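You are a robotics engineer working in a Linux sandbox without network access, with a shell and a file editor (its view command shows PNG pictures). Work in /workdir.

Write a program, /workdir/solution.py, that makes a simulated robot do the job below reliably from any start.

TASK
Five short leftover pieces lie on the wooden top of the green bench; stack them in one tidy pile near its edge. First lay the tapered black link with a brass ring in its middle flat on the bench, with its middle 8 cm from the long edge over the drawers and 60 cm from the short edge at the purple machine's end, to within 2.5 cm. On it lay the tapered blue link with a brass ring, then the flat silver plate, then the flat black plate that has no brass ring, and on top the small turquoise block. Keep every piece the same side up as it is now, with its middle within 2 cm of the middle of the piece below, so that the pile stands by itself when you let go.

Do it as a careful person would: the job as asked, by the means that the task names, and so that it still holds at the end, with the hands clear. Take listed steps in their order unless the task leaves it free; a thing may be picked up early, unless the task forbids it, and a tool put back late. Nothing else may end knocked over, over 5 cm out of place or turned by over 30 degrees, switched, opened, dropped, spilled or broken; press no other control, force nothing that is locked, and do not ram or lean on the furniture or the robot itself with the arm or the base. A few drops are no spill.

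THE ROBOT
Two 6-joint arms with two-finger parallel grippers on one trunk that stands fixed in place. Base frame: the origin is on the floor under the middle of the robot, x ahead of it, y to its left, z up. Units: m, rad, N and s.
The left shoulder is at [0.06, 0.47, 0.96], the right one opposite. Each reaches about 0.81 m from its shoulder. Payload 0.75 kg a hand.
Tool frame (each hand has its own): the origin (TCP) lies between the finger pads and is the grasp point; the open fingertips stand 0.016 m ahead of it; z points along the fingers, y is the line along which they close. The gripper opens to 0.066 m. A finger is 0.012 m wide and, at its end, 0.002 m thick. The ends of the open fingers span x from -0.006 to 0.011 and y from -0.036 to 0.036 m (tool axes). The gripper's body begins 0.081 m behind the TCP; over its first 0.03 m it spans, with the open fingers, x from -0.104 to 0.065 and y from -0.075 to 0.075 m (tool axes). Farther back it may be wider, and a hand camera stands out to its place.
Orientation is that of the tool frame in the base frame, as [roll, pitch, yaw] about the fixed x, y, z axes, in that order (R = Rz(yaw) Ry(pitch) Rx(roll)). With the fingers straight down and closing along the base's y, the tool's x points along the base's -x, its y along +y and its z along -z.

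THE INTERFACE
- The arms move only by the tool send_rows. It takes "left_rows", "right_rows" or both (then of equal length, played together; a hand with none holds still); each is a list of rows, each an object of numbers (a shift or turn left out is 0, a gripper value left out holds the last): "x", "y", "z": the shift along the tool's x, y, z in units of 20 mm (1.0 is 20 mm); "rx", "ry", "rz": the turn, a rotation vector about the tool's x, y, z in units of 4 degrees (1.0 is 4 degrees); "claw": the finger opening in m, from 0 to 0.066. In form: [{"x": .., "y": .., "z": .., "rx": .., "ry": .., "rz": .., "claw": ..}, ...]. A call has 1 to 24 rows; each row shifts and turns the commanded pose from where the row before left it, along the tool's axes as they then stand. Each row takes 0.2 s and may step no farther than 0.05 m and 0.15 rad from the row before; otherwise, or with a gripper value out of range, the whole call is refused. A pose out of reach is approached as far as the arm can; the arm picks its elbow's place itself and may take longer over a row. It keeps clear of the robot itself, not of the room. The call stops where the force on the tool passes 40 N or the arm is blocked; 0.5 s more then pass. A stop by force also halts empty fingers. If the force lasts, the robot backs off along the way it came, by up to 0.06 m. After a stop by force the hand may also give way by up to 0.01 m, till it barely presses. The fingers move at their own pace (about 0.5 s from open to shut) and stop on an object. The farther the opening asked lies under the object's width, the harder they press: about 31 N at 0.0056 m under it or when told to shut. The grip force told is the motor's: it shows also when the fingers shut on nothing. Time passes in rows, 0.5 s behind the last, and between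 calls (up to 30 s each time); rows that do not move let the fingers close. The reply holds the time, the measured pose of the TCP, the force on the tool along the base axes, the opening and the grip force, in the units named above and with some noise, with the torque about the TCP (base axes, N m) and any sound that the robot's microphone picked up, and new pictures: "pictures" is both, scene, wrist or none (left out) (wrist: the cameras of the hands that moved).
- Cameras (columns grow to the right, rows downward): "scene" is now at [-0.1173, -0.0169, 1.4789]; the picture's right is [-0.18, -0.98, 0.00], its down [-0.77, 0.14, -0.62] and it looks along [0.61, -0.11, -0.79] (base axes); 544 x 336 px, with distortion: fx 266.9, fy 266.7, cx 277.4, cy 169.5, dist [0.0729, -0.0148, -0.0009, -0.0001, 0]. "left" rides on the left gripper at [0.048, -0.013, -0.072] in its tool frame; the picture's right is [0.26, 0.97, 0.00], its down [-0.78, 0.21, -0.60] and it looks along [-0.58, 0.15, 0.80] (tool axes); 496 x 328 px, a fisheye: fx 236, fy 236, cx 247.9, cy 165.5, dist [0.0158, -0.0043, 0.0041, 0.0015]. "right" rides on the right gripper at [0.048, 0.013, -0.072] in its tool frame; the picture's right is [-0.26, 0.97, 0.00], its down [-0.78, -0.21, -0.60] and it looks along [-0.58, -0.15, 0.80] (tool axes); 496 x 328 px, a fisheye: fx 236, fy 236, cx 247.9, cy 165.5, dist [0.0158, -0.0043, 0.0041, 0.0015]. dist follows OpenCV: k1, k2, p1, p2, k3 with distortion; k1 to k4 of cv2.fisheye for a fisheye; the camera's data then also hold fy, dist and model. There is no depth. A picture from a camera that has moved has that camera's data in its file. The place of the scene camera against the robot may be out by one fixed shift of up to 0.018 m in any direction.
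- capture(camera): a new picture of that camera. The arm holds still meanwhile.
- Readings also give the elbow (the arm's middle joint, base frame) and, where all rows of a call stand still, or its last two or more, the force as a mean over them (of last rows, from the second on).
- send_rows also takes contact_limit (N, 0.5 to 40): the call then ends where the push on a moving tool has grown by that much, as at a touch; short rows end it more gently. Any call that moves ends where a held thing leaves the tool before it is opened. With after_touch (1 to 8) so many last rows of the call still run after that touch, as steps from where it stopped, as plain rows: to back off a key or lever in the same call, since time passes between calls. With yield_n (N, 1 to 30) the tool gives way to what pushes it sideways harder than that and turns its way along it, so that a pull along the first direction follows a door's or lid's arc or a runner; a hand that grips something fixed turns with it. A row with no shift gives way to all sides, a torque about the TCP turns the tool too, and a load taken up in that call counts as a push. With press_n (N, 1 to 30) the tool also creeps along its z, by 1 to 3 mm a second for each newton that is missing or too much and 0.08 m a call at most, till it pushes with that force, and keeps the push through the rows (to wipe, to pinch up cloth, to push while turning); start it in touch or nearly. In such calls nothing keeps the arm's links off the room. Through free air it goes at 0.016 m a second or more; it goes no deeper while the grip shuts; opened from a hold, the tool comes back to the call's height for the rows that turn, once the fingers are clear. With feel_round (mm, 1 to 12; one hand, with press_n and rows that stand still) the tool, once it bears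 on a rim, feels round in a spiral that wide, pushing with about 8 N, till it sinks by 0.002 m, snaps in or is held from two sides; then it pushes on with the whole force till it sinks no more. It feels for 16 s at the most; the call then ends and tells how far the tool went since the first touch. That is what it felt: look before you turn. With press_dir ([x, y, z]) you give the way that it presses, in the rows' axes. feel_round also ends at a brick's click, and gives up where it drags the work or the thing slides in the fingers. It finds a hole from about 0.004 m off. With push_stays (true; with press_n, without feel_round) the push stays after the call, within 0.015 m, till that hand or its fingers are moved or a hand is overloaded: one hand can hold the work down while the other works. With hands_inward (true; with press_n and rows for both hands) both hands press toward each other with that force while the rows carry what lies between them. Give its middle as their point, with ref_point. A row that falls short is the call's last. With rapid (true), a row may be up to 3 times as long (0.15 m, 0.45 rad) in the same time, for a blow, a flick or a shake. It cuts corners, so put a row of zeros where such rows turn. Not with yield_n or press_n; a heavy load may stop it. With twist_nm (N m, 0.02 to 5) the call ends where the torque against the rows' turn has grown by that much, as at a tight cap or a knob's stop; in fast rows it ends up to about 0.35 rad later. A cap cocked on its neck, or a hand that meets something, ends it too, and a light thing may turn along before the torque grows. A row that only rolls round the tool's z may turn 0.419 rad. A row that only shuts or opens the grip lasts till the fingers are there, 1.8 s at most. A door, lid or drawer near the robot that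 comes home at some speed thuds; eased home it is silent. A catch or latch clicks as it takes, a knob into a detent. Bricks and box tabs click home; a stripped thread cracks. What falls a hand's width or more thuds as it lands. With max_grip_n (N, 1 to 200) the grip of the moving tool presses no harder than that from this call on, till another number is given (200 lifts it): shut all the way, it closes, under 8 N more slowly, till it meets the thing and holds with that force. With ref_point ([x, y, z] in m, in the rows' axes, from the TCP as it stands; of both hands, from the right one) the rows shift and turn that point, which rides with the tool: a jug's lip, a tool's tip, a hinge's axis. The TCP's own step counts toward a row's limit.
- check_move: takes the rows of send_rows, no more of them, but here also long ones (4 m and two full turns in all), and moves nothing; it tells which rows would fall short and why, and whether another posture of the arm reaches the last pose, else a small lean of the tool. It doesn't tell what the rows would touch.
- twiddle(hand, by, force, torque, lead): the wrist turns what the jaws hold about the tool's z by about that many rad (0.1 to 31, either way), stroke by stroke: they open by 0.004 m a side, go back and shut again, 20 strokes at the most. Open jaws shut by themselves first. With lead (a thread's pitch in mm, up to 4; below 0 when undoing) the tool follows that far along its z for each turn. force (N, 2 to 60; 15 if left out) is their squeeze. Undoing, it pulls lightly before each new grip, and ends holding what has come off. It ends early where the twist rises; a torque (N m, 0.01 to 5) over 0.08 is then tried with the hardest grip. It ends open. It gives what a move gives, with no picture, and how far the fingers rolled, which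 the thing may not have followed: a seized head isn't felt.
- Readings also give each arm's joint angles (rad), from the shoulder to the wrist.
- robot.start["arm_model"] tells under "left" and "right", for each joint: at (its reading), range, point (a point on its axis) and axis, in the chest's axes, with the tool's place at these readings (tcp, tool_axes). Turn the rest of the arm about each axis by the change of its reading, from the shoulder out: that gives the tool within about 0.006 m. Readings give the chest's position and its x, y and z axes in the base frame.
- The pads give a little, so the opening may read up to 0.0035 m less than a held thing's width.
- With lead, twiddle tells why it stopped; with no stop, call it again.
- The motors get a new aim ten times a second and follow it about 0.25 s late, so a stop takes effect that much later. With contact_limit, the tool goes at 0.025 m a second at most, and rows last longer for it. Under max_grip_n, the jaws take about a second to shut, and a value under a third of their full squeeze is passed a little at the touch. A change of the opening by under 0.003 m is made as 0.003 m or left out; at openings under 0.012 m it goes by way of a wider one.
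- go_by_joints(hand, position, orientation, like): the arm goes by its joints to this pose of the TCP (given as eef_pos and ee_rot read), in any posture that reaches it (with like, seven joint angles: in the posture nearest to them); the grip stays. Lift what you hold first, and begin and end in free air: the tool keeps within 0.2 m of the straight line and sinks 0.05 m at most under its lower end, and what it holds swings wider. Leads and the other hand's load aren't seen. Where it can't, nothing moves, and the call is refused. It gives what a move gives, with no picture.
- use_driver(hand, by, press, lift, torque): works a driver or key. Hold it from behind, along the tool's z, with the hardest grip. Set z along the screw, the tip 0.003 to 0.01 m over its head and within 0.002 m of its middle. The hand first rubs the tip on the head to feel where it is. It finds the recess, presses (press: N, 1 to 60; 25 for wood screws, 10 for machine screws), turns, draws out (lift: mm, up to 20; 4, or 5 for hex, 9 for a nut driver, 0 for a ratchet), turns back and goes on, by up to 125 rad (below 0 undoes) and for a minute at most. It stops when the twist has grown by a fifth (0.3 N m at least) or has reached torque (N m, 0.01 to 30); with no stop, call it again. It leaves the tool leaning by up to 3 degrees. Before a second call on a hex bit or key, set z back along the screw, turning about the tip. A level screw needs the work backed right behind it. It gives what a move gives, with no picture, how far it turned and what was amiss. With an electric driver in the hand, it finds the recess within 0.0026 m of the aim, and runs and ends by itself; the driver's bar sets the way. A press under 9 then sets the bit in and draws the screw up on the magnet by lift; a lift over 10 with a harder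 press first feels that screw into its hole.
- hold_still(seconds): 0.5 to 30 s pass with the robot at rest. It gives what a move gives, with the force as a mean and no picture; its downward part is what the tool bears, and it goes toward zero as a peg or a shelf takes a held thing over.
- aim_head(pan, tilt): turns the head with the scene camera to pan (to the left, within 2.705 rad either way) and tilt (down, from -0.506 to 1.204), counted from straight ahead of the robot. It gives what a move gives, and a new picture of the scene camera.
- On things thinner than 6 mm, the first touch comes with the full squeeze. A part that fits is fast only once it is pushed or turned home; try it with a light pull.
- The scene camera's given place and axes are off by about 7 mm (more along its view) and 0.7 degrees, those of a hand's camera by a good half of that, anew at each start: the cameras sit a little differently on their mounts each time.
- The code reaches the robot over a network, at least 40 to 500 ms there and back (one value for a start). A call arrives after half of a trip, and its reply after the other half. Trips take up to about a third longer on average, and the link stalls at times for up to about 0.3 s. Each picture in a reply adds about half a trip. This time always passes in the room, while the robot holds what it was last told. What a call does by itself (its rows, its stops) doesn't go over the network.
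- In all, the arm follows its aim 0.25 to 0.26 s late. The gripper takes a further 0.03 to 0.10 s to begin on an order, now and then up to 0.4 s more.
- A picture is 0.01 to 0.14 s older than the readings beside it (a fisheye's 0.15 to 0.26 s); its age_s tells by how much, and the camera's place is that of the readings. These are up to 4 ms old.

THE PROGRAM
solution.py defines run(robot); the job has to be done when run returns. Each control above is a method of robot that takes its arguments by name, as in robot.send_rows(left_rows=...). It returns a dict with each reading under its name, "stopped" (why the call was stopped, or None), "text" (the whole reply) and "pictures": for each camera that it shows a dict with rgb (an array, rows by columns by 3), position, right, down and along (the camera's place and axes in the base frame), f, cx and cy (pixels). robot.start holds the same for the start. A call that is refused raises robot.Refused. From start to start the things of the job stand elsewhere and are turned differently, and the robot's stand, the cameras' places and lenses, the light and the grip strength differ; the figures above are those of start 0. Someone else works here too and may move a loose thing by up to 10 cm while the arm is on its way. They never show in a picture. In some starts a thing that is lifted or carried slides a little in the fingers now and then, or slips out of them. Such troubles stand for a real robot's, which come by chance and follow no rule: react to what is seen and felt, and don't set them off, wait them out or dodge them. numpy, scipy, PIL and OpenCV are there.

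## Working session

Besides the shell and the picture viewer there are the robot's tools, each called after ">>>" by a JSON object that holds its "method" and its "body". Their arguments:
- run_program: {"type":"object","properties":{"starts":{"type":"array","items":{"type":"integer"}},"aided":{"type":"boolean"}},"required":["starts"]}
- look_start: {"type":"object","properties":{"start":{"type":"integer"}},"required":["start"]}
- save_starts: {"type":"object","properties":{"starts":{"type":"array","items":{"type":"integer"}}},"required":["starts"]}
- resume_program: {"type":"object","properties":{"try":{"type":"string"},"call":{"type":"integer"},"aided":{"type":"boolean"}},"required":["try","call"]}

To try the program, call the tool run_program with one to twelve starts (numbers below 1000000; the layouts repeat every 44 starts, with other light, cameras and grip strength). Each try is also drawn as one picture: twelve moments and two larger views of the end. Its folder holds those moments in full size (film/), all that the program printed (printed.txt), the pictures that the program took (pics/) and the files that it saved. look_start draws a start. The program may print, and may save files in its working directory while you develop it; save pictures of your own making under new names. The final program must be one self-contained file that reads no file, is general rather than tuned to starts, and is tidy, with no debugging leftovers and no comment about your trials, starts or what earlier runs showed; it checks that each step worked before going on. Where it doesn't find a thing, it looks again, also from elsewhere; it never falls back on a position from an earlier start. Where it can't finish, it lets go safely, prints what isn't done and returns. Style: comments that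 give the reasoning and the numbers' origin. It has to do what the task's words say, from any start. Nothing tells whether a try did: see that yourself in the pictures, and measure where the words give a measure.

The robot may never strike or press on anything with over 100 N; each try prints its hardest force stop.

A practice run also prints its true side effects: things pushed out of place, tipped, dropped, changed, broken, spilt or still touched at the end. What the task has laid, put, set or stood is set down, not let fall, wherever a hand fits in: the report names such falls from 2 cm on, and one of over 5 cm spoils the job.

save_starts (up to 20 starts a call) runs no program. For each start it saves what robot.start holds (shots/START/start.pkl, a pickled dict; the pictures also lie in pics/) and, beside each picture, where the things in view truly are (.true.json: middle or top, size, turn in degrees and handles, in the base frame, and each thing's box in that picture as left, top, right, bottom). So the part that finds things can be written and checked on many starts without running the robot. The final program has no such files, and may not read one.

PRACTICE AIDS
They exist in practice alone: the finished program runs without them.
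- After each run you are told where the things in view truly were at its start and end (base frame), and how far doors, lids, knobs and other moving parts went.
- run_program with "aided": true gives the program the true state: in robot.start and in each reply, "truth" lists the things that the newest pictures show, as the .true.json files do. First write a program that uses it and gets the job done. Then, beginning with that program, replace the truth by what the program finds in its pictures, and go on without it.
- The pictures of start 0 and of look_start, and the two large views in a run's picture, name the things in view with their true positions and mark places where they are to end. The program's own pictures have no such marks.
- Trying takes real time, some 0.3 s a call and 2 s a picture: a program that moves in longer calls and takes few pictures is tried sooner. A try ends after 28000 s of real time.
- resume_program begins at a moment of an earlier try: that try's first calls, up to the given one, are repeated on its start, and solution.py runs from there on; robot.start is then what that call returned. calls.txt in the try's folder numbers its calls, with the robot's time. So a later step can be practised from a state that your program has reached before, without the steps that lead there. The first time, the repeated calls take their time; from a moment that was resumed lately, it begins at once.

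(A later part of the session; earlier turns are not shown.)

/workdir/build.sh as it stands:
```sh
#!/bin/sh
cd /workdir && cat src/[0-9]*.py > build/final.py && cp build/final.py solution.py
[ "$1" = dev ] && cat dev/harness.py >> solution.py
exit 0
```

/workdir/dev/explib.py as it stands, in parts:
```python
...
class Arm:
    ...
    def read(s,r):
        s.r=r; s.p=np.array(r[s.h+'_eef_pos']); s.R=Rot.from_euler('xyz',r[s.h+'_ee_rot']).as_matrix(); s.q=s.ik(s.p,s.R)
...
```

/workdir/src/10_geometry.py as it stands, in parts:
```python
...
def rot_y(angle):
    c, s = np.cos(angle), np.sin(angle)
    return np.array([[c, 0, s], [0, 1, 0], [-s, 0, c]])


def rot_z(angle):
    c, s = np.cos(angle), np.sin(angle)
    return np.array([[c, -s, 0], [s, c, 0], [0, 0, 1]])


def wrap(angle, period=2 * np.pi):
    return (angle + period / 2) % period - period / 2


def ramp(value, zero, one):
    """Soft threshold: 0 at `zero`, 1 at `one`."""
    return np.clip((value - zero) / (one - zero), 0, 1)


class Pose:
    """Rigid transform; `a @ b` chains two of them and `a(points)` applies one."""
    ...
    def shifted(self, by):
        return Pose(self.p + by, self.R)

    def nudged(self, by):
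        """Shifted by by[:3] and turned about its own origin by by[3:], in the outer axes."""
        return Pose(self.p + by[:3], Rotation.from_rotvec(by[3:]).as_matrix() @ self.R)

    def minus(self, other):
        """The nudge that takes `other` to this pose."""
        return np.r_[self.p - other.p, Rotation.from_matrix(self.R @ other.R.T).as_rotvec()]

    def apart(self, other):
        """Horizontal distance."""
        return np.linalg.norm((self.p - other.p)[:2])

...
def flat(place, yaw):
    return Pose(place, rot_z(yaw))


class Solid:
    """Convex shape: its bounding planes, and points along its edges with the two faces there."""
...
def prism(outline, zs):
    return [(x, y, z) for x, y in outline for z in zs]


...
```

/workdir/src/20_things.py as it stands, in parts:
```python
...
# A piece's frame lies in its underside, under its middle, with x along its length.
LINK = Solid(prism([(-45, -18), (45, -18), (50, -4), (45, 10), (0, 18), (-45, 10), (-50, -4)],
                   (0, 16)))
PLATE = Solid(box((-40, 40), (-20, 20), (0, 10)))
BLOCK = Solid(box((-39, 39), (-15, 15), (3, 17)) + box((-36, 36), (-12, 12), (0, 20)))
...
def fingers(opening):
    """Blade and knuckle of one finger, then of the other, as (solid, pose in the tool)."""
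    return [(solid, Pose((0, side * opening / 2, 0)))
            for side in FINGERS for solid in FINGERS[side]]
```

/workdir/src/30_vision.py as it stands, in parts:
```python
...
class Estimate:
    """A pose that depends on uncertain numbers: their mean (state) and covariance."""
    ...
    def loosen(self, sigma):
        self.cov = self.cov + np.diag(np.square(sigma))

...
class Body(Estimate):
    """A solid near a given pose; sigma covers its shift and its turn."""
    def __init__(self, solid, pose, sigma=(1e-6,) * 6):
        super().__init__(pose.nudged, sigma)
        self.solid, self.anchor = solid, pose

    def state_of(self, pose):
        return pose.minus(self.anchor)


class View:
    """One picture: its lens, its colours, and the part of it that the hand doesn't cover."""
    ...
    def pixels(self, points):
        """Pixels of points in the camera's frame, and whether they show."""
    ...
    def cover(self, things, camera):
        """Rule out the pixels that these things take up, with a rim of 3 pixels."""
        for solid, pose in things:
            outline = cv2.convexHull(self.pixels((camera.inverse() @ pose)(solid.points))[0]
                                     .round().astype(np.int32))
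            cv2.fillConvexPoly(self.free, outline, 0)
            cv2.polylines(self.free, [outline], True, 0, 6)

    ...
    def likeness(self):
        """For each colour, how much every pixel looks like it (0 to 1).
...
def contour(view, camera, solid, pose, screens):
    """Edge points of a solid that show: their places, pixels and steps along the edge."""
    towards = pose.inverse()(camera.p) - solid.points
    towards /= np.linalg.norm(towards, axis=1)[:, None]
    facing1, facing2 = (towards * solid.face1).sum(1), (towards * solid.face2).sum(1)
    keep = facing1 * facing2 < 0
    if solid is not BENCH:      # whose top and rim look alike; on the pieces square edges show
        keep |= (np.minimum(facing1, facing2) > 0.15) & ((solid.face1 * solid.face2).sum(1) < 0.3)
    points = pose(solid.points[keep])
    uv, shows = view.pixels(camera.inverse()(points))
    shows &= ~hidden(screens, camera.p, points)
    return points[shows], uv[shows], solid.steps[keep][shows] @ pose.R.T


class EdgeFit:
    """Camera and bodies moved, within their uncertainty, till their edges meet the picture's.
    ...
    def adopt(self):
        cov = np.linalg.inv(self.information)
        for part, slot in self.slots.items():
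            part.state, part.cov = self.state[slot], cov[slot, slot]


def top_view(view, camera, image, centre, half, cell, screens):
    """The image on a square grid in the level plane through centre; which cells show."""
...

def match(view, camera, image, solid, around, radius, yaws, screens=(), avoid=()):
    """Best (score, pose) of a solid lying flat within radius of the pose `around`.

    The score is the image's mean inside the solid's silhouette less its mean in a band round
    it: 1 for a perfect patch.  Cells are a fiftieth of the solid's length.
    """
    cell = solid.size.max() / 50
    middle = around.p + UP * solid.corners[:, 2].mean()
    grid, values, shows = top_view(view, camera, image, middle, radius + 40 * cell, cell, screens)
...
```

```bash
cd /workdir; python3 - <<'EOF'
s=open('src/30_vision.py').read()
i=s.index('def match(')
s=s[:i]+'''def match(view, camera, image, solid, around, radius, yaws, cell, screens=(), avoid=()):
    """Best (score, pose) of a solid lying flat within radius of the pose `around`.

    The score is the image's mean inside the solid's silhouette less its mean in a band round
    it: 1 for a perfect patch, 0 for an even area.  What doesn't show counts for nothing.
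    """
    band_cells = round(0.08 * solid.size.max() / cell)
    half_cells = round(1.3 * np.abs(solid.corners).max() / cell) + band_cells
    middle = around.p + UP * solid.corners[:, 2].mean()
    grid, values, shows = top_view(view, camera, image, middle, radius + half_cells * cell, cell,
                                   screens)
    evidence = ((values - 0.5) * shows).astype(np.float32)
    allowed = np.linalg.norm(grid - middle, axis=-1) <= radius
    for place in avoid:
        allowed &= np.linalg.norm((grid - place)[..., :2], axis=-1) > 25 * MM
    best = -np.inf, around
    for yaw in yaws:
        sight = flat(around.p, yaw)(solid.corners) - camera.p
        shadow = camera.p + sight * ((middle - camera.p)[2] / sight[:, 2:])
        outline = ((shadow - middle)[:, :2] / cell + half_cells) * 16
        inside = np.zeros((2 * half_cells + 1,) * 2, np.float32)
        cv2.fillConvexPoly(inside, cv2.convexHull(outline.astype(np.int32)), 1, shift=4)
        disc = cv2.getStructuringElement(cv2.MORPH_ELLIPSE, (2 * band_cells + 1,) * 2)
        band = cv2.dilate(inside, disc) - inside
        score = cv2.filter2D(evidence, -1, inside / inside.sum() - band / band.sum(),
                             borderType=cv2.BORDER_CONSTANT)
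        at = np.unravel_index(np.where(allowed, score, -1).argmax(), score.shape)
        if score[at] > best[0]:
            best = score[at], flat((*grid[at][:2], around.p[2]), yaw)
    return best


'''
open('src/30_vision.py','w').write(s)
EOF
cat > src/40_arm.py <<'EOF'
# ---------------------------------------------------------------- the arms

class Setback(Exception):
    """A step didn't go as meant; the job lets go, looks again and plans anew."""


FINGERS_DOWN = np.diag([-1.0, 1.0, -1.0])
JOINTS = np.arange(6)
# Ranges from the arm model, in this program's angles: waist, shoulder, elbow (0 is straight),
# forearm roll, wrist pitch, tool roll.  The waist is kept to the front.
JOINT_MIN = np.array([-1.6, -1.6, 0.0, -3.05, 0.1, -3.05])
JOINT_MAX = np.array([1.6, 1.41, 2.9, 3.05, 2.19, 3.05])
STRAIGHTEST = 0.25      # elbow angle that leaves 5 mm of reach
# How far the command has to lead each joint (rad) when it turns down and when it turns up.
# Friction and gravity add up when shoulder and elbow lift the hand, else they nearly cancel.
TYPICAL_LAG = np.array([[-3, -36, -15, -3, -4, -3], [4, -3, 2, 3, 5, 4]]) * 1e-3


class Arm:
    """One arm: its kinematics, where its hand truly is, and moves that allow for friction."""

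    def __init__(self, robot, side):
        self.robot, self.side = robot, side
        model = robot.start["arm_model"][side]
        chain = np.array([*np.array(model["point"])[[1, 3, 5]], model["tcp"]])
        self.shoulder = chain[0] + robot.start["chest position"]
        self.upper, self.fore, self.wrist = np.linalg.norm(np.diff(chain, axis=0), axis=1)
        self.stand = Pose()         # the robot's base in the bench's frame
        self.load = None            # the held piece, as a Body in the tool's frame
        self._read(robot.start)
        self.command, self.seen_at = self.joints, self.joints
        self.lag, self.way = TYPICAL_LAG.copy(), np.ones(6, int)
        # The readings' error acts like an offset of about 1.5 degrees in each joint, plus the
        # centimetre by which the head camera misplaces the robot.
        self.camera = Estimate(lambda state: self._hand_at(state) @ self.mount,
                               [1.5 * DEG] * 6 + [10 * MM] * 3)
        self.mount = self.forward(self.joints).inverse() @ View(robot.start["pictures"][side]).told
        # Parked, the hand is drawn in, high, and out of the head camera's way.
        outward = np.sign(self.shoulder[1])
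        self.parked = self.inverse(Pose(self.shoulder + (0.17, 0.23 * outward, 0.17),
                                        rot_z(0.9 * outward) @ FINGERS_DOWN))

    def forward(self, joints):
        """The tool's pose in the base frame."""
        upper = rot_z(joints[0]) @ rot_y(joints[1])
        fore = upper @ rot_y(joints[2])
        tool = fore @ rot_z(joints[3]) @ rot_y(joints[4]) @ rot_z(joints[5])
        return Pose(self.shoulder + self.upper * upper[:, 2] + self.fore * fore[:, 2]
                    + self.wrist * tool[:, 2], tool)

    def inverse(self, tool, straightest=0.0):
        """Joints, elbow up, for a pose in the base frame; one too far out is drawn in level."""
        x, y, z = tool.p - self.wrist * tool.R[:, 2] - self.shoulder
        a, b = self.upper, self.fore
        cosine = min((x * x + y * y + z * z - a * a - b * b) / (2 * a * b), np.cos(straightest))
        elbow = np.arccos(cosine)
        shoulder = np.arccos(z / np.sqrt(a * a + b * b + 2 * a * b * cosine)) \
            - np.arctan2(b * np.sin(elbow), a + b * cosine)
        waist = np.arctan2(y, x)
        rest = (rot_z(waist) @ rot_y(shoulder + elbow)).T @ tool.R
        return np.array([waist, shoulder, elbow, np.arctan2(rest[1, 2], rest[0, 2]),
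                         np.arccos(rest[2, 2]), np.arctan2(rest[2, 1], -rest[2, 0])])

    def _hand_at(self, error, joints=None):
        joints = self.joints if joints is None else joints
        return (self.stand @ self.forward(joints + error[:6])).shifted(error[6:])

    def hand(self, joints=None):
        """Where the tool truly is, now or at these readings."""
        return self._hand_at(self.camera.state, joints)

    def joints_for(self, hand):
        """The readings at which the tool truly has this pose."""
        error = self.camera.state
        return self.inverse(self.stand.inverse() @ hand.shifted(-error[6:]),
                            STRAIGHTEST + max(error[2], 0)) - error[:6]

    def _read(self, reply):
        turn = Rotation.from_euler("xyz", reply[self.side + "_ee_rot"]).as_matrix()
        self.joints = self.inverse(Pose(reply[self.side + "_eef_pos"], turn))
        self.opening = reply[self.side + "_opening"]
        self.reply = reply

    def _send(self, commands, claw=None, **options):
        """Command the joints through these angles, in rows well inside the robot's limits."""
        rows, pose = [], self.forward(self.command)
        for start, end in zip([self.command] + commands, commands):
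            step = self.forward(end).minus(pose)
            count = 1 + int(max(np.linalg.norm(step[:3]) / 0.04, np.linalg.norm(step[3:]) / 0.13))
            for joints in np.linspace(start, end, count + 1)[1:]:
                last, pose = pose, self.forward(joints)
                shift, turn = pose.minus(last).reshape(2, 3) @ last.R
                rows.append(dict(zip(("x", "y", "z", "rx", "ry", "rz"),
                                     [*shift / (20 * MM), *turn / (4 * DEG)])))
        if claw is not None:
            rows[0]["claw"] = claw
        self.command = commands[-1]
        for first in range(0, len(rows), 24):
            self._read(self.robot.send_rows(**{self.side + "_rows": rows[first:first + 24]},
                                            **options))
            if self.reply["stopped"]:
                self.command = self.joints + self.lag[self.way, JOINTS]
                raise Setback(self.reply["stopped"])

    def _drive(self, path, learn=True):
        """Take the joints along a path, each one led by its lag for the way that it turns."""
        held, command, moved, commands = self.joints, self.command, np.zeros(6, bool), []
        for joints in path:
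            turning = np.abs(joints - held) > 1.5e-3
            self.way = np.where(turning, joints > held, self.way)
            held = np.where(turning, joints, held)
            command = np.where(turning, joints + self.lag[self.way, JOINTS], command)
            moved |= turning
            commands.append(command)
        self._send(commands)
        if learn:
            self.lag[self.way, JOINTS] += 0.7 * moved * np.clip(held - self.joints, -0.02, 0.02)

    def follow(self, hands, learn=True):
        """Go through these true poses of the tool, one each 0.2 s."""
        path = [self.joints_for(hand) for hand in hands]
        if np.abs(np.diff([self.joints] + path, axis=0)).max() > 1:
            raise Setback(f"the {self.side} wrist would have to flip")
        self._drive(path, learn)

    def line(self, hand, step=15 * MM, learn=True):
        start = self.hand()
        change = hand.minus(start)
        count = 1 + int(max(np.linalg.norm(change[:3]) / step, np.linalg.norm(change[3:]) / 0.08))
        self.follow([start.nudged(change * share) for share in np.linspace(0, 1, count + 1)[1:]],
                    learn)

    def settle(self, hand, within=1.5 * MM):
        """Go to a pose and work off what friction leaves; gives the miss that remains."""
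        for _ in range(6):
            self.line(hand, step=8 * MM)
            miss = np.linalg.norm(self.hand().p - hand.p)
            if miss < within:
                break
        return miss

    def touch_down(self, hand):
        """Go down to a pose and on till the hand stops following; then take the push off.

        The force readings are mostly friction, but the arm is soft (about 1 N a millimetre),
        so a step of 4 mm that it doesn't follow tells a touch, and presses only lightly.
        """
        self.line(hand.shifted(-2 * MM * UP), step=4 * MM, learn=False)
        aim = self.joints_for(hand.shifted(-2 * MM * UP))
        for depth in np.arange(6, 60, 4) * MM:
            before, last = self.hand().p[2], aim
            aim = self.joints_for(hand.shifted(-depth * UP))
            self._send([self.command + aim - last])
            if before - self.hand().p[2] < 1.2 * MM and self.hand().p[2] > hand.p[2] - depth + MM:
                break
        self._send([self.joints + self.lag[self.way, JOINTS]])

    def swing(self, joints):
        """Go by the joints, through free air."""
        change = np.abs(joints - self.joints)
        count = 1 + int(max(change.sum() / 0.14, change[:3].sum() / 0.08))
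        self._drive(np.linspace(self.joints, joints, count + 1)[1:])

    def _drawn_in(self, joints):
        """The same waist and rolls with the arm folded as when parked."""
        return np.where([0, 1, 1, 0, 1, 0], self.parked, joints)

    def reach_out(self, hand):
        """From the parked pose to a pose over the bench: turn first, so as to pass the wheel."""
        above = self.joints_for(hand.shifted(0.07 * UP))
        self.swing(self._drawn_in(above))
        self.swing(above)
        self.line(hand, step=25 * MM)

    def park(self):
        self.swing(self._drawn_in(self.joints))
        self.swing(self.parked)
        # Rows are relative, and a stop resets the command; this absolute move pins it again.
        tool = self.forward(self.command)
        try:
            self._read(self.robot.go_by_joints(
                hand=self.side, position=list(tool.p), like=self.reply[self.side + "_joint angles"],
                orientation=list(Rotation.from_matrix(tool.R).as_euler("xyz"))))
            self.lag = TYPICAL_LAG.copy()
        except self.robot.Refused:
            pass

    def grip(self, opening):
        self._send([self.command] * 3, claw=opening)

    def picture(self):
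        """A picture after two still rows, since it is up to 0.26 s older than the readings."""
        self._send([self.command] * 2, pictures="wrist")
        # The readings' error drifts with the posture, by about 1.5 % of the way gone.
        gone = np.linalg.norm(self.joints - self.seen_at)
        self.camera.loosen([2e-3 + 0.015 * min(gone, 1)] * 6 + [(0.5 + 2 * min(gone, 1)) * MM] * 3)
        self.seen_at = self.joints
        return View(self.reply["pictures"][self.side])

    def calibrate(self):
        """Find how the camera sits on the hand (up to 1 cm off) from the fingers in its picture."""
        for opening in (WIDE_OPEN, 50 * MM, 40 * MM):
            self.grip(opening)
            view, parts = self.picture(), fingers(self.opening)
            blades = [Body(*part) for part in parts[::2]]
            camera = Body(None, self.mount, [5 * MM] * 3 + [0.3 * DEG] * 3)
            starts = [(0, 0, 0)] + box(*[(-4 * MM, 4 * MM)] * 3)
            fit = max((EdgeFit(view, camera, blades, (15, 10, 6, 4, 3, 2, 2),
                               {camera: np.r_[start, 0, 0, 0]}, parts[1::2]) for start in starts),
                      key=lambda fit: fit.merit)
            if min(fit.support.values()) > 0.55:
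                self.mount = fit.pose(camera)
                return


EOF
cat > src/50_world.py <<'EOF'
# ---------------------------------------------------------------- what lies where

class Piece:
    def __init__(self, name, solid, colour):
        self.name, self.solid, self.colour = name, solid, colour
        self.body = None        # where it lies; None while it is held or lost
        self.under = None       # the piece that it lies on

    @property
    def pose(self):
        return self.body.pose

    @property
    def top(self):
        """The pose of a piece lying squarely on this one."""
        return self.pose.shifted(UP * self.solid.size[2])

    def lay(self, pose, under=None, doubt=3 * MM):
        """Take it to lie flat at this place; the doubt holds for its middle and its ends."""
        place = (*pose.p[:2], under.top.p[2] if under else 0.0)
        sigma = doubt, doubt, 0.5 * MM if under else 1e-6, 1e-6, 1e-6, doubt / 0.05
        self.body, self.under = Body(self.solid, flat(place, pose.yaw), sigma), under

    def yaws(self, turns):
        """Its yaw plus each of the turns; a link's taper also tells its two ends apart."""
        flips = (0, np.pi) if self.solid is LINK else (0,)
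        return [self.pose.yaw + turn + flip for turn in turns for flip in flips]


class World:
    """The bench and the things on it, as the cameras tell them."""

    def __init__(self, robot):
        self.robot = robot
        self.pieces = [Piece(*entry) for entry in ORDER]
        self.clutter = []       # other loose things, as (solid, pose)
        self.guess, self.told = Pose(), Pose()
        # The head camera's error on its mount, then the error of the robot's guessed stand.
        self.head = Estimate(
            lambda state: self.stand(state) @ self.told @ Pose().nudged(state[:6]),
            [9 * MM] * 3 + [0.7 * DEG] * 3 + [30 * MM] * 2 + [3 * DEG])

    def stand(self, state):
        """The robot's base in the bench's frame."""
        return self.guess.nudged(np.r_[state[6:8], 0, 0, 0, state[8]])

    def lying(self):
        return [piece for piece in self.pieces if piece.body]

    def uncovered(self):
        return [piece for piece in self.lying()
                if not any(other.under is piece for other in self.lying())]

    def obstacles(self, but=None):
        return FIXTURES + self.clutter + [(piece.solid, piece.pose)
                                          for piece in self.lying() if piece is not but]

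    def support_at(self, place):
        """The uncovered piece, if any, on which something with its middle there would rest."""
        for piece in self.uncovered():
            level = np.array([*place[:2], piece.pose.p[2] + 5 * MM])
            if piece.solid.distance(piece.pose.inverse()(level)) < 0:
                return piece
        return None

    def head_view(self, pan, tilt=0.8):
        return View(self.robot.aim_head(pan=pan, tilt=tilt)["pictures"]["scene"])

    def _aim(self, view):
        self.told = view.told
        self.head.loosen([0.3 * MM] * 3 + [0.1 * DEG] * 3 + [1e-6] * 3)

    def find_bench(self):
        """Fit the bench's outline in three pictures, which between them show both its ends.

        Its known size corrects the head camera's height and tilt, on which the 60 cm hang.
        """
        for tilt in (0.8, 0.7, 0.9):
            views = [self.head_view(pan, tilt) for pan in (-0.5, 0.55, 0.0)]
            # Any bench whose corner is within reach of the right arm, squarely or not.
            _, bench = match(views[0], views[0].told, views[0].likeness["wood"], BENCH,
                             Pose((0.3, -0.6, BENCH_HEIGHT)), 0.45, np.arange(-15, 16, 1.5) * DEG,
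                             10 * MM)
            self.guess, unsure = bench.inverse(), (self.head.state, self.head.cov)
            support = []
            for view in views:
                self._aim(view)
                fit = EdgeFit(view, self.head, [Body(BENCH, Pose())], (10, 8, 6, 4, 3, 2, 2),
                              screens=FIXTURES)
                fit.adopt()
                support += fit.support.values()
            if min(support) > 0.35:
                return views[::-1]
            self.head.state, self.head.cov = unsure
        raise Setback("the bench's edges can't be made out")

    def track(self, view, camera):
        """Refine the camera and the uncovered pieces near their known places; gives those seen."""
        eye, slope = camera.pose, camera.slope(camera.state)
        spread = slope @ camera.cov @ slope.T
        covered = [(p.solid, p.pose) for p in self.lying() if p not in self.uncovered()]
        screens, found = FIXTURES + covered, {}
        for piece in self.uncovered():
            sight = piece.pose.p - eye.p
            distance = np.linalg.norm(sight)
            # From flatter than 22 degrees a piece is only a sliver.
            if -sight[2] < 0.37 * distance or not view.pixels(eye.inverse()(
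                    piece.pose(piece.solid.corners)))[1].any():
                continue
            # A camera's error moves the piece along the bench by more, the flatter the sight.
            lever = np.c_[np.eye(3), np.cross(np.eye(3), sight).T]
            shift = (np.eye(3) - np.outer(sight, UP) / sight[2]) @ lever
            doubt = np.sqrt(np.trace(shift @ spread @ shift.T) + np.trace(piece.body.cov[:2, :2]))
            # Glare can turn black to grey, so on bare wood anything else counts half.
            image = view.likeness[piece.colour]
            image = image if piece.under else (image + view.likeness["any"]) / 2
            score, pose = match(view, eye, image, piece.solid, piece.pose,
                                min(2.5 * doubt + 10 * MM, 0.06),
                                piece.yaws(np.arange(-12, 13, 4) * DEG),
                                max(MM, distance / 400), screens)
            if score > 0.35:
                found[piece] = pose
        return self._fit(view, camera, found, screens)

    def _fit(self, view, camera, found, screens):
        """Fit the found pieces and the bench; pieces whose edges don't bear out are dropped."""
        while True:
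            bodies = {}
            for piece, pose in found.items():
                # Between two pictures a piece may have been nudged, and the map isn't exact.
                flip = np.pi * (abs(wrap(pose.yaw - piece.pose.yaw)) > np.pi / 2)
                bodies[piece] = Body(piece.solid, flat(piece.pose.p, piece.pose.yaw + flip))
                bodies[piece].cov = piece.body.cov.copy()
                bodies[piece].loosen([1.5 * MM] * 2 + [1e-6] * 3 + [1.5 * DEG])
            starts = {body: body.state_of(found[piece]) for piece, body in bodies.items()}
            # The pieces first pull the camera near enough for the bench's edge to be found.
            rough = EdgeFit(view, camera, list(bodies.values()), (5, 4, 3), starts, screens)
            fit = EdgeFit(view, camera, [*bodies.values(), Body(BENCH, Pose())], (8, 5, 3, 2, 1.5),
                          {part: rough.state[slot] for part, slot in rough.slots.items()}, screens)
            worst = min(found, key=lambda piece: fit.support[bodies[piece]], default=None)
            if worst is None or fit.support[bodies[worst]] > 0.4:
                break
            del found[worst]
        fit.adopt()
        for piece, body in bodies.items():
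            # What is hidden under a piece is taken to have stayed with it.
            change, below = (body.pose.p - piece.pose.p) * (1, 1, 0), piece.under
            piece.body = body
            while below:
                below.body.state = below.body.state + np.r_[change, 0, 0, 0]
                below = below.under
        return set(found)

    def search(self, view, camera, piece):
        """Look for a lost piece all over the part of the bench that an arm may reach."""
        image, around, radius = view.likeness[piece.colour], flat((0.2, 0.7, 0), 0), 0.6
        avoid = [other.pose.p for other in self.lying()]
        wood = view.likeness["wood"]
        piece.lay(around)
        # The silhouette changes with the place, so match coarsely, then again on the spot.
        _, rough = match(view, camera.pose, image, piece.solid, around, radius,
                         np.arange(0, 180, 10) * DEG, 2.5 * MM,
                         FIXTURES + [(OFF_BENCH, Pose())], avoid)
        piece.lay(rough, doubt=10 * MM)
        score, pose = match(view, camera.pose, image, piece.solid, rough, 10 * MM,
                            piece.yaws(np.arange(-9, 10, 3) * DEG), 1.5 * MM, FIXTURES, avoid)
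        piece.lay(pose, doubt=10 * MM)
        if score < 0.5 or piece not in self._fit(view, camera, {piece: pose}, FIXTURES):
            piece.body = None

    def find_clutter(self, view):
        """Box the dark or blue patches that are neither piece nor fixture, as 25 mm high."""
        cell, eye, like = 4 * MM, self.head.pose, view.likeness
        known = FIXTURES + [(piece.solid, piece.pose) for piece in self.lying()]
        grid, values, shows = top_view(view, eye, like["any"] - like["silver"],
                                       np.array([0.2, 0.7, 10 * MM]), 0.6, cell, known)
        shows = cv2.erode(shows.astype(np.uint8), np.ones((7, 7), np.uint8))
        patches = shows * (values > 0.5) * (grid[..., 0] > 0.01) * (grid[..., 0] < 0.45)
        patches = cv2.morphologyEx(patches, cv2.MORPH_OPEN, np.ones((3, 3), np.uint8))
        self.clutter = []
        for outline in cv2.findContours(patches, cv2.RETR_EXTERNAL, cv2.CHAIN_APPROX_NONE)[0]:
            places = grid[outline[:, 0, 1], outline[:, 0, 0], :2] / MM
            solid = Solid(prism(cv2.boxPoints(cv2.minAreaRect(places.astype(np.float32))),
                                (0, 25)), 8)
            if all(solid.distance(piece.pose.p) > 0 for piece in self.lying()):
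                self.clutter.append((solid, Pose()))

    def survey(self, views=()):
        """Bring the map up to date with the head camera; gives the pieces that are still lost."""
        goal = self.stand(self.head.state).inverse()(GOAL.p)
        ahead = np.arctan2(goal[1] - self.told.p[1], goal[0] - self.told.p[0] + 0.1)
        others = (self.head_view(ahead + pan, tilt)
                  for pan, tilt in ((0, 0.8), (-0.35, 0.9), (0.35, 0.7)))
        seen = set()
        for count, view in enumerate(itertools.chain(views, others)):
            self._aim(view)
            seen |= self.track(view, self.head)
            # A piece that is gone uncovers the one below, which has to be checked in its turn.
            while gone := [piece for piece in self.uncovered() if piece not in seen]:
                for piece in gone:
                    piece.body, piece.under = None, None
                seen |= self.track(view, self.head)
            for piece in self.pieces:
                if not piece.body:
                    self.search(view, self.head, piece)
                    seen.add(piece)
            if count == 0:
                first = view
            if len(self.lying()) == len(self.pieces):
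                break
        self._aim(first)
        self.find_clutter(first)
        return [piece for piece in self.pieces if not piece.body]


EOF
```

```text
(no output)
```

```bash
cd /workdir; python3 - <<'EOF'
s=open('src/30_vision.py').read()
s=s.replace('''    evidence = ((values - 0.5) * shows)''','''    if solid is not BENCH:
        shows &= BENCH.distance(grid * (1, 1, 0)) < MM
    evidence = ((values - 0.5) * shows)''')
open('src/30_vision.py','w').write(s)
s=open('src/50_world.py').read()
s=s.replace('''2.5 * MM,
                         FIXTURES + [(OFF_BENCH, Pose())], avoid)''','''2.5 * MM, FIXTURES, avoid)''').replace('''        wood = view.likeness["wood"]\n        piece.lay(around)\n''','')
open('src/50_world.py','w').write(s)
EOF
cat > src/60_plan.py <<'EOF'
# ---------------------------------------------------------------- planning

# `hold` is the tool's pose in the piece's frame.  The open fingers come down `aside` off the
# piece's middle line, and `skew` off square to it.
Grasp = namedtuple("Grasp", "arm hold opening aside skew cost")
CARRY = 30 * MM         # clears the other pieces (20 mm), yet too low for a slip to flip one
DETOUR = 8.0            # cost of a stop on the way; costs of about 1 are mild drawbacks


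def grasps(arm, solid, skews=(0,), asides=(0,)):
    """Grips across the piece's width.  Leaning the hand along the piece adds up to 13 cm of
    reach; beyond 40 degrees the gripper's body would meet the bench."""
    _, width, height = solid.size
    for flip, lean, skew, aside in itertools.product((0, 180), (0, 12, 22, 30, 36, 40), skews,
                                                     asides):
        turn = rot_z((flip + skew) * DEG) @ rot_y(lean * DEG) @ FINGERS_DOWN
        # The tips' lower corner ends a fifth of the piece's height, 2.5 mm or more, over its base.
        tips = UP * (max(height / 5, 2.5 * MM) + TIP_HALF_WIDTH * np.sin(lean * DEG))
        hold = Pose(tips - TIP_AHEAD * turn[:, 2] - 2 * MM * turn[:, 2] * (-1, -1, 0), turn)
        opening = WIDE_OPEN if skew else width + 20 * MM
        cost = 1.5 * (lean / 40) ** 2 + 1.5 * (aside / 7) ** 2 + 4 * (skew / 30) ** 2
        yield Grasp(arm, hold, opening, aside * MM * turn[:, 1], skew, cost)


def gap(parts, obstacles):
    """Least distance between two sets of (solid, pose); negative where they overlap."""
    points = np.vstack([pose(solid.points) for solid, pose in parts])
    low, high = points.min(0) - 30 * MM, points.max(0) + 30 * MM
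    least = 30 * MM
    for solid, pose in obstacles:
        theirs = pose(solid.points)
        if (theirs.min(0) < high).all() and (theirs.max(0) > low).all():
            least = min(least, solid.distance(pose.inverse()(points)).min(),
                        *(part.distance(at.inverse()(theirs)).min() for part, at in parts))
    return least


def strain(arm, hand):
    """Cost of a pose for the joints: it grows near a straight elbow and near their ends."""
    joints = arm.joints_for(hand.shifted(15 * MM * UP))
    elbow = joints[2] + min(arm.camera.state[2], 0)
    room = np.minimum(joints - JOINT_MIN, JOINT_MAX - joints).min()
    if elbow < STRAIGHTEST + 0.08 or room < 0.08:
        return np.inf
    return 6 * ramp(elbow, 0.8, 0.33) ** 2 + 3 * ramp(room, 0.4, 0.08) ** 2


def cheapest(options, extra):
    """The best (cost, item), where extra(item) adds to the cost and is slow to work out."""
    best = np.inf, None
    for cost, item in sorted(options, key=lambda option: option[0]):
        if cost >= best[0]:
            break
        cost += extra(item)
        if cost < best[0]:
            best = cost, item
    return best


class Planner:
    """Ways to take one piece to a goal: straight there, or by a stop where it is gripped anew.

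    A stop serves to change hands, or to bring in a piece that only a skewed grip can reach.
    Without a goal the piece is only put out of the way.
    """

    def __init__(self, world, arms, piece, goal):
        self.arms, self.piece, self.goal = arms, piece, goal
        self.obstacles = world.obstacles(but=piece)

    def crowding(self, hand, opening):
        """Cost of the hand's nearness to things.  The fingers' backs slope, so they may graze."""
        body = [(solid, hand) for solid in BODY]
        room = min(gap([(solid, hand @ pose) for solid, pose in fingers(opening)], self.obstacles),
                   gap(body, self.obstacles + [(BENCH, Pose())]) - 8 * MM)
        return np.inf if room < -5 * MM else 4 * ramp(room, 10 * MM, -5 * MM) ** 2 * 2.25

    def ends(self):
        """The goal either way round; none if the piece itself has no room there."""
        above = self.goal.shifted(3 * MM * UP)
        level = [(solid, pose) for solid, pose in self.obstacles
                 if pose(solid.corners)[:, 2].max() > above.p[2]]
        if gap([(self.piece.solid, above)], level) < 3 * MM:
            return []
        return [self.goal, self.goal @ flat((0, 0, 0), np.pi)]

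    @cached_property
    def stops(self):
        """Free places on the bench, off the pile's site, with the cost of going on from each."""
        finals = []
        for grasp in itertools.chain(*(grasps(arm, self.piece.solid) for arm in self.arms)):
            if self.goal:
                cost = self._direct(grasp, self.goal)[0]
                finals += [(cost + grasp.cost, grasp)] * bool(np.isfinite(cost))
        stops = []
        for x, y, yaw in itertools.product((0.08, 0.12, 0.16, 0.22), np.arange(0.3, 1.0, 0.05),
                                           (0, 45, 90, 135)):
            place = flat((x, y, 0), yaw * DEG)
            if gap([(self.piece.solid, place)], self.obstacles + [(LINK, GOAL)]) < 30 * MM:
                continue
            cost = 0.0
            if self.goal:
                cost = cheapest([(c + strain(g.arm, place @ g.hold), g) for c, g in finals],
                                lambda g: self.crowding(place @ g.hold, g.opening))[0]
            if np.isfinite(cost):
                cost += 4 * place.apart(GOAL)
                stops += [(cost, place), (cost, place @ flat((0, 0, 0), np.pi))]
        return stops

    def _reach(self, grasp, start, places):
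        """The best of these (cost, place) for a piece that is held by this grasp at start."""
        def extra(place):
            cost = self.crowding(place @ grasp.hold, grasp.opening)
            return cost if np.isfinite(cost) and self.route(grasp, start, place) else np.inf

        return cheapest([(cost + strain(grasp.arm, place @ grasp.hold) + 3 * place.apart(start)
                          + (self._turn(grasp, start, place) / np.pi) ** 2 * 2, place)
                         for cost, place in places], extra)

    def _direct(self, grasp, start):
        return self._reach(grasp, start, [(0.0, end) for end in self.ends()])

    def onward(self, grasp, start):
        """The cost of the rest of the way, and the next place for the piece."""
        best = self._direct(grasp, start) if self.goal and not grasp.skew else (np.inf, None)
        if best[0] > DETOUR:
            stop = self._reach(grasp, start, [(cost + DETOUR, place) for cost, place in self.stops])
            best = min(best, stop, key=lambda option: option[0])
        return best

    def choose(self):
        """The best grasp on the piece as it lies, or None."""
        start = self.piece.pose
        if self.goal and not self.ends():
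            return None

        def extra(grasp):
            cost = self.crowding(self.grip_pose(grasp), grasp.opening)
            return cost + self.onward(grasp, start)[0] if np.isfinite(cost) else cost

        for skews in ((0,), (-40, -30, -20, -10, 0, 10, 20, 30, 40)):
            cost, grasp = cheapest(
                [(grasp.cost + strain(arm, self.grip_pose(grasp)), grasp) for arm in self.arms
                 for grasp in grasps(arm, self.piece.solid, skews, (-7, -4, 0, 4, 7))], extra)
            if grasp:
                return grasp
        return None

    def grip_pose(self, grasp):
        return self.piece.pose @ grasp.hold.shifted(grasp.aside)

    @staticmethod
    def _turn(grasp, start, end):
        """The piece's turn between two places, the way round that waist and tool roll can go."""
        change = grasp.arm.joints_for(end @ grasp.hold) - grasp.arm.joints_for(start @ grasp.hold)
        rolled = change[0] - change[5]
        return rolled + wrap(end.yaw - start.yaw - rolled)

    def route(self, grasp, start, end, over=10 * MM):
        """Tool poses that carry the piece level and low from start to just over end, or None."""
        arm, turn, length = grasp.arm, self._turn(grasp, start, end), end.apart(start)
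        shares = np.linspace(0, 1, 2 + int(max(length / 0.02, abs(turn) / 0.1)))
        for low in CARRY + np.arange(3) * 25 * MM:
            # It climbs only on the last 15 cm, to be over a pile by the last 10.
            heights = np.maximum.reduce([
                np.full(len(shares), low),
                (start.p[2] + over) * ramp(shares * length, 0.15, 0.1),
                (end.p[2] + over) * ramp((1 - shares) * length, 0.15, 0.1)])
            hands = [flat((*(start.p + (end.p - start.p) * share)[:2], height),
                          start.yaw + turn * share) @ grasp.hold
                     for share, height in zip(shares, heights)]
            path = np.array([arm.joints_for(hand) for hand in hands])
            if np.abs(np.diff(path, axis=0)).max() > 0.5 or (path < JOINT_MIN).any() \
                    or (path > JOINT_MAX).any():
                return None
            if all(self._clear(grasp, arm.hand(joints)) for joints in path[1::2]):
                return hands
        return None

    def _clear(self, grasp, hand):
        """Whether the hand and its load pass here, with the load's middle over the bench."""
        load = hand @ grasp.hold.inverse()
        parts = [(self.piece.solid, load)] + [(solid, hand) for solid in BODY] \
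            + [(solid, hand @ pose) for solid, pose in fingers(self.piece.solid.size[1])]
        return load.p[0] > 0 and gap(parts, self.obstacles) > 5 * MM


EOF
cat > src/70_job.py <<'EOF'
# ---------------------------------------------------------------- the job

class Job:
    def __init__(self, robot):
        self.world = World(robot)
        self.arms = [Arm(robot, side) for side in ("left", "right")]

    def prepare(self):
        for arm in self.arms:
            arm.line(arm.hand().shifted(0.05 * UP))
            arm.park()
            arm.calibrate()
        self.world.survey(self.world.find_bench())
        for arm in self.arms:
            arm.stand = self.world.stand(self.world.head.state)

    def look(self, arm):
        """Take a hand picture and fit the load, the hand and the pieces; gives the view and the
        pieces seen."""
        view = arm.picture()
        view.cover(fingers(arm.opening), arm.mount)
        if arm.load:
            self.gauge_load(arm, view)
            view.cover([(arm.load.solid, arm.load.pose)], arm.mount)
        return view, self.world.track(view, arm.camera)

    @staticmethod
    def gauge_load(arm, view):
        """Find how the piece sits in the fingers now: it may have slid or swung between them."""
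        load, camera = arm.load, Body(None, arm.mount)
        load.loosen([4 * MM, 0.5 * MM, 3 * MM, 1 * DEG, 4 * DEG, 1 * DEG])
        fits = [EdgeFit(view, camera, [load], (8, 6, 4, 3, 2, 1.5))]
        if fits[0].support[load] < 0.7:
            fits += [EdgeFit(view, camera, [load], (12, 8, 6, 4, 3, 2, 1.5),
                             {load: load.state + (x * MM, 0, z * MM, 0, swing * DEG, 0)})
                     for x, z, swing in box((-8, 0, 8), (0, 5), (-12, 0, 12))]
        fit = max(fits, key=lambda fit: fit.merit)
        if fit.support[load] > 0.4:
            fit.adopt()

    def sight(self, arm, piece):
        """Look, and insist on seeing this piece."""
        view, seen = self.look(arm)
        if piece not in seen:
            raise Setback(f"the {piece.name} isn't where it was")
        return view

    def pick(self, planner, grasp):
        """Grip the piece and lift it; gives the grasp as it has turned out."""
        arm, piece = grasp.arm, planner.piece
        arm.grip(grasp.opening)
        # First from high enough for any error of the arm, then from just over the piece.
        arm.reach_out(planner.grip_pose(grasp).shifted(0.08 * UP))
        self.sight(arm, piece)
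        grasp = planner.refit(grasp)
        arm.settle(planner.grip_pose(grasp).shifted((piece.solid.size[2] + 8 * MM) * UP), 4 * MM)
        self.sight(arm, piece)
        arm.settle(planner.grip_pose(grasp).shifted((piece.solid.size[2] + 3 * MM) * UP))
        arm.line(planner.grip_pose(grasp), step=4 * MM)
        self.sight(arm, piece)
        arm.settle(planner.grip_pose(grasp))
        miss = (piece.pose.inverse() @ arm.hand()).p - grasp.hold.p - grasp.aside
        if np.linalg.norm(miss[:2]) > 6 * MM or miss[2] > 0.3 * piece.solid.size[2]:
            raise Setback(f"the fingers didn't get round the {piece.name}")
        arm.grip(0.0)
        if arm.opening < piece.solid.size[1] - 10 * MM:
            raise Setback(f"the fingers missed the {piece.name}")
        # The fingers centre the piece, and square it unless their opening tells otherwise.
        skew = grasp.skew if arm.opening > piece.solid.size[1] + 2 * MM else 0
        held = arm.hand().inverse() @ piece.pose @ flat((0, 0, 0), (grasp.skew - skew) * DEG)
        held.p[1] = 0
        arm.load = Body(piece.solid, held, [2 * MM] * 3 + [(10 if grasp.skew else 2) * DEG] * 3)
        piece.body, piece.under = None, None
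        arm.line(arm.hand().shifted(CARRY * UP), step=6 * MM)
        return grasp._replace(skew=skew)

    def held(self, grasp):
        """The grasp with the hold as last seen, and the held piece's place."""
        arm = grasp.arm
        if arm.opening < 15 * MM:
            raise Setback("the piece has slipped out")
        load = arm.hand() @ arm.load.pose
        return grasp._replace(hold=arm.load.pose.inverse()), flat(load.p, load.yaw)

    def lookout(self, planner, grasp, view, place, under):
        """A place beside the pile from which its top shows past the held piece and the fingers."""
        def cost(aside):
            hand = aside @ grasp.hold
            shown = len(contour(view, hand @ grasp.arm.mount, under.solid, under.pose, [])[0])
            return strain(grasp.arm, hand) + 20 * (1 - shown / len(under.solid.points)) \
                + 20 * aside.apart(place) + 100 * max(0.04 - aside.p[0], 0)

        start = self.held(grasp)[1]
        asides = [place @ Pose((x * MM, y * MM, 0)) for x in (-60, -30, 0, 30, 60)
                  for y in (-55, -40, 0, 40, 55) if x or y]
        return cheapest([(cost(aside), aside) for aside in asides],
                        lambda aside: 0 if planner.route(grasp, start, aside) else np.inf)[1]

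    def carry(self, planner, grasp, place):
        grasp, start = self.held(grasp)
        hands = place and planner.route(grasp, start.shifted(-10 * MM * UP), place)
        if not hands:
            raise Setback(f"no clear way for the {planner.piece.name}")
        grasp.arm.line(hands[0])
        grasp.arm.follow(hands[1:])

    def put(self, planner, grasp):
        """Carry the held piece to the next place on its way and set it down."""
        arm, piece = grasp.arm, planner.piece
        view, _ = self.look(arm)
        grasp, start = self.held(grasp)
        place = planner.onward(grasp, start.shifted(-CARRY * UP))[1]
        under = place and place.p[2] > MM and self.world.support_at(place.p) or None
        if under:
            self.carry(planner, grasp, self.lookout(planner, grasp, view, place, under))
            self.sight(arm, under)
            place = flat(under.top.p, place.yaw + wrap(under.pose.yaw - place.yaw, np.pi))
        else:
            self.carry(planner, grasp, place)
            self.look(arm)
        # The piece may slide to the last, so check it as it stands, before letting go.
        for _ in range(3):
            arm.settle(place.shifted(10 * MM * UP) @ self.held(grasp)[0].hold)
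            arm.touch_down(place @ self.held(grasp)[0].hold)
            self.look(arm)
            standing = self.held(grasp)[1]
            if standing.apart(place) < 5 * MM and abs(standing.p[2] - place.p[2]) < 6 * MM:
                break
            arm.line(arm.hand().shifted(10 * MM * UP), step=5 * MM)
        else:
            raise Setback(f"the {piece.name} doesn't come to rest at its place")
        self.release(arm, piece, grasp.opening)
        self.look(arm)

    def release(self, arm, piece, opening):
        """Open, note where the piece is left, and rise clear of it."""
        if arm.load:
            left = arm.hand() @ arm.load.pose
            piece.lay(left, self.world.support_at(left.p), doubt=5 * MM)
        arm.load = None
        arm.grip(opening)
        arm.line(arm.hand().shifted(0.05 * UP), step=7 * MM)

    def move(self, piece, goal):
        """Take a piece to its goal or a step towards it; False if there is no way to."""
        planner = Planner(self.world, self.arms, piece, goal)
        grasp = planner.choose()
        if not grasp:
            return False
        arm = grasp.arm
        try:
            grasp = self.pick(planner, grasp)
            self.put(planner, grasp)
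        except Setback as trouble:
            print("Setback:", trouble)
            self.recover(piece, grasp)
        arm.line(arm.hand().shifted(0.08 * UP), step=25 * MM)
        arm.park()
        return True

    def recover(self, piece, grasp):
        """Leave the hand empty and over the things, with a held piece set down at a free place."""
        arm = grasp.arm
        if arm.load and arm.opening > 15 * MM:
            try:
                return self.put(Planner(self.world, self.arms, piece, None), grasp)
            except Setback:
                if arm.load and arm.opening > 15 * MM:
                    arm.touch_down(arm.hand())
        return self.release(arm, piece, grasp.opening)

    def misfit(self, level):
        """How far a piece is from its place in the pile; infinite if it lies on something else."""
        piece, under = self.world.pieces[level], self.world.pieces[level - 1] if level else None
        if not piece.body or piece.under is not under:
            return np.inf
        return piece.pose.apart(under.pose if under else GOAL)

    def step(self):
        """Make the next move; False once the pile stands."""
        world = self.world
        level = next((i for i in range(len(ORDER)) if self.misfit(i) > 12 * MM), None)
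        if level is None:
            return False
        piece = world.pieces[level]
        if not piece.body:
            raise Setback(f"the {piece.name} can't be found")
        goal = world.pieces[level - 1].top if level else GOAL
        if piece in world.uncovered() and self.move(piece, goal):
            return True
        # Something is in the way: put aside the loose piece nearest to this one or to the pile.
        others = [other for other in world.uncovered() if world.pieces.index(other) > level]
        for other in sorted(others, key=lambda o: min(o.pose.apart(piece.pose), o.pose.apart(goal))):
            if min(other.pose.apart(piece.pose), other.pose.apart(goal)) < 0.13 \
                    and self.move(other, None):
                return True
        raise Setback(f"there is no way to bring the {piece.name} to the pile")


def run(robot):
    job = Job(robot)
    try:
        job.prepare()
        # Five moves do it, ten if each needs a stop; the rest is for setbacks.
        for _ in range(25):
            if not job.step():
                print("The pile stands.")
                return
            job.world.survey()
    except (Setback, robot.Refused) as trouble:
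        print("Stopped:", trouble)
    print("Not in the pile:", ", ".join(piece.name for i, piece in enumerate(job.world.pieces)
                                        if job.misfit(i) > 20 * MM) or "nothing")
EOF
python3 - <<'EOF'
s=open('/workdir/src/60_plan.py').read()
s=s.replace('''    def grip_pose(self, grasp):''','''    def refit(self, grasp):
        """The same grasp after a close look, which may have turned a link's frame end for end."""
        hand = grasp.arm.hand()
        if (self.piece.pose @ grasp.hold).R[:, 1] @ hand.R[:, 1] < 0:
            grasp = grasp._replace(hold=flat((0, 0, 0), np.pi) @ grasp.hold, aside=-grasp.aside)
        if not np.isfinite(strain(grasp.arm, self.grip_pose(grasp))):
            raise Setback(f"the {self.piece.name} is out of this grip's reach")
        return grasp

    def grip_pose(self, grasp):''')
open('/workdir/src/60_plan.py','w').write(s)
EOF
./build.sh; python3 -c "import solution"; wc -l solution.py
```

```text
1269 solution.py
```

```bash
cd /workdir; wc -l src/*; python3 - <<'EOF'
def sub(f,a,b):
    s=open(f).read(); assert a in s,(f,a); open(f,'w').write(s.replace(a,b))
sub('src/20_things.py','''LINK = Solid(prism([(-45, -18), (45, -18), (50, -4), (45, 10), (0, 18), (-45, 10), (-50, -4)],
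                   (0, 16)))
''','''LINK_OUTLINE = np.array([(-45, -18), (45, -18), (50, -4), (45, 10), (0, 18), (-45, 10), (-50, -4)])
LINK, LINK_TURNED = Solid(prism(LINK_OUTLINE, (0, 16))), Solid(prism(-LINK_OUTLINE, (0, 16)))
TURNED = {LINK: LINK_TURNED, LINK_TURNED: LINK}     # only a link differs end for end
''')
sub('src/50_world.py','''        flips = (0, np.pi) if self.solid is LINK else (0,)''','''        flips = (0, np.pi) if self.solid in TURNED else (0,)''')
sub('src/50_world.py','''            bodies = {}
            for piece, pose in found.items():
                # Between two pictures a piece may have been nudged, and the map isn't exact.
                flip = np.pi * (abs(wrap(pose.yaw - piece.pose.yaw)) > np.pi / 2)
                bodies[piece] = Body(piece.solid, flat(piece.pose.p, piece.pose.yaw + flip))
                bodies[piece].cov = piece.body.cov.copy()
                bodies[piece].loosen([1.5 * MM] * 2 + [1e-6] * 3 + [1.5 * DEG])
            starts = {body: body.state_of(found[piece]) for piece, body in bodies.items()}
''','''            bodies, starts = {}, {}
            for piece, pose in found.items():
                turn = wrap(pose.yaw - piece.pose.yaw)
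                body = Body(TURNED[piece.solid] if abs(turn) > np.pi / 2 else piece.solid, piece.pose)
                # Between two pictures a piece may have been nudged, and the map isn't exact.
                body.cov = piece.body.cov
                body.loosen([1.5 * MM] * 2 + [1e-6] * 3 + [1.5 * DEG])
                bodies[piece] = body
                starts[body] = np.r_[pose.p - piece.pose.p, 0, 0, wrap(turn, np.pi)]
''')
sub('src/50_world.py','''            piece.body = body
''','''            piece.body, piece.solid = body, body.solid
''')
sub('src/30_vision.py','''        self.solid, self.anchor = solid, pose

    def state_of(self, pose):
        return pose.minus(self.anchor)
''','''        self.solid = solid
''')
s=open('src/60_plan.py').read()
i=s.index('    def refit'); j=s.index('    def grip_pose')
open('src/60_plan.py','w').write(s[:i]+s[j:])
sub('src/70_job.py','''        grasp = planner.refit(grasp)
''','''        if not np.isfinite(strain(arm, planner.grip_pose(grasp))):
            raise Setback(f"the {piece.name} is out of this grip's reach")
''')
EOF
./build.sh
cat > dev/t_vis.py <<'EOF'
import sys,pickle,glob,time
sys.path.insert(0,'/workdir/build'); import final as S; from final import *
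np.set_printoptions(precision=1,suppress=True,linewidth=170)
class Fake:
    def __init__(s,LOG): s.H=[e['r'] for e in LOG if e['tag']=='head']
    def aim_head(s,pan,tilt): return min(s.H,key=lambda r:abs(r['head pan, tilt'][0]-pan))
m0=S.match
def m(view,cam,im,solid,around,radius,*a,**k):
    r=m0(view,cam,im,solid,around,radius,*a,**k); SC.append(round(float(r[0]),2)); return r
S.match=m
for f in sorted(glob.glob('runs/004_start*/log.pkl')):
    LOG=pickle.load(open(f,'rb')); L=LOG[0]['L']; SC=[]; t=time.time()
    w=World(Fake(LOG)); views=w.find_bench(); t1=time.time(); lost=w.survey(views)
    st=w.stand(w.head.state)
    print(f[9:-8],'stand err',(st.p[:2]+[L['front'],L['end']])*1e3,'%.1f'%(st.yaw/DEG),'head',w.head.state[:3]*1e3,w.head.state[3:6]/DEG,'t %.1f %.1f'%(t1-t,time.time()-t1),SC,'clutter',[(s.corners.mean(0)[:2]*1e3).round().tolist() for s,_ in w.clutter])
    print('    ',*[ (np.r_[(p.pose.p[:2]-np.array(L[p.name][:2])+[L['front'],L['end']])*1e3,wrap(p.pose.yaw-L[p.name][2]+np.pi*(p.solid is LINK_TURNED),2*np.pi if p.solid in TURNED else np.pi)/DEG] if p.body else None) for p in w.pieces])
EOF
python3 dev/t_vis.py
```

```text
   20 src/00_head.py
  114 src/10_geometry.py
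   51 src/20_things.py
  248 src/30_vision.py
  215 src/40_arm.py
  212 src/50_world.py
  196 src/60_plan.py
  213 src/70_job.py
 1269 total
start0 stand err [ -6.9 420.3] 2.1 head [12.5 -3.3  1. ] [-0.7 -0.2  0. ] t 0.6 7.1 [0.3, 0.5, 0.54, 0.6, 0.65, 0.58, 0.64, 0.47, 0.45, 0.7, 0.76, 0.56, 0.75, 0.65, 0.75, 0.43, 0.43, 0.58, 0.76, 0.63, 0.77, 0.46, 0.46, 0.58, 0.76, 0.63, 0.77, 0.46, 0.45, 0.58, 0.77, 0.63, 0.77, 0.45, 0.45, 0.58, 0.77, 0.63, 0.77, 0.45, 0.44] clutter [[281.0, 678.0], [440.0, 378.0]]
     [-17.5 445.5   2.1] [-27.9 447.2   2.3] [-10.4 441.5   2.4] None [-22.3 447.2   2.3]Traceback (most recent call last):
  File "/workdir/dev/t_vis.py", line 13, in <module>
    w=World(Fake(LOG)); views=w.find_bench(); t1=time.time(); lost=w.survey(views)
                              ~~~~~~~~~~~~^^
  File "/workdir/build/final.py", line 741, in find_bench
    raise Setback("the bench's edges can't be made out")
final.Setback: the bench's edges can't be made out
```

```bash
cd /workdir; cat > dev/t_a.py <<'EOF'
import sys,pickle,glob,time
sys.path.insert(0,'/workdir/build'); import final as S; from final import *
rows=[]
for s in (0,1,13):
    LOG=pickle.load(open(f'runs/004_start{s}/log.pkl','rb'))
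    v=View([e['r'] for e in LOG if e['tag']=='head'][1]['pictures']['scene'])
    r,g,b=np.moveaxis(v.rgb,-1,0); w=(r-b)/(v.rgb.mean(-1)+1)
    rows.append(np.hstack([v.rgb,np.dstack([np.clip(w*400,0,255)]*3),np.dstack([v.likeness['wood'],v.likeness['black'],v.likeness['silver']])*255]))
cv2.imwrite('pics/a.png',np.vstack(rows)[...,::-1])
EOF
python3 dev/t_a.py
```

```text
[ WARN:0@0.292] global loadsave.cpp:1063 imwrite_ Unsupported depth image for selected encoder is fallbacked to CV_8U.
```

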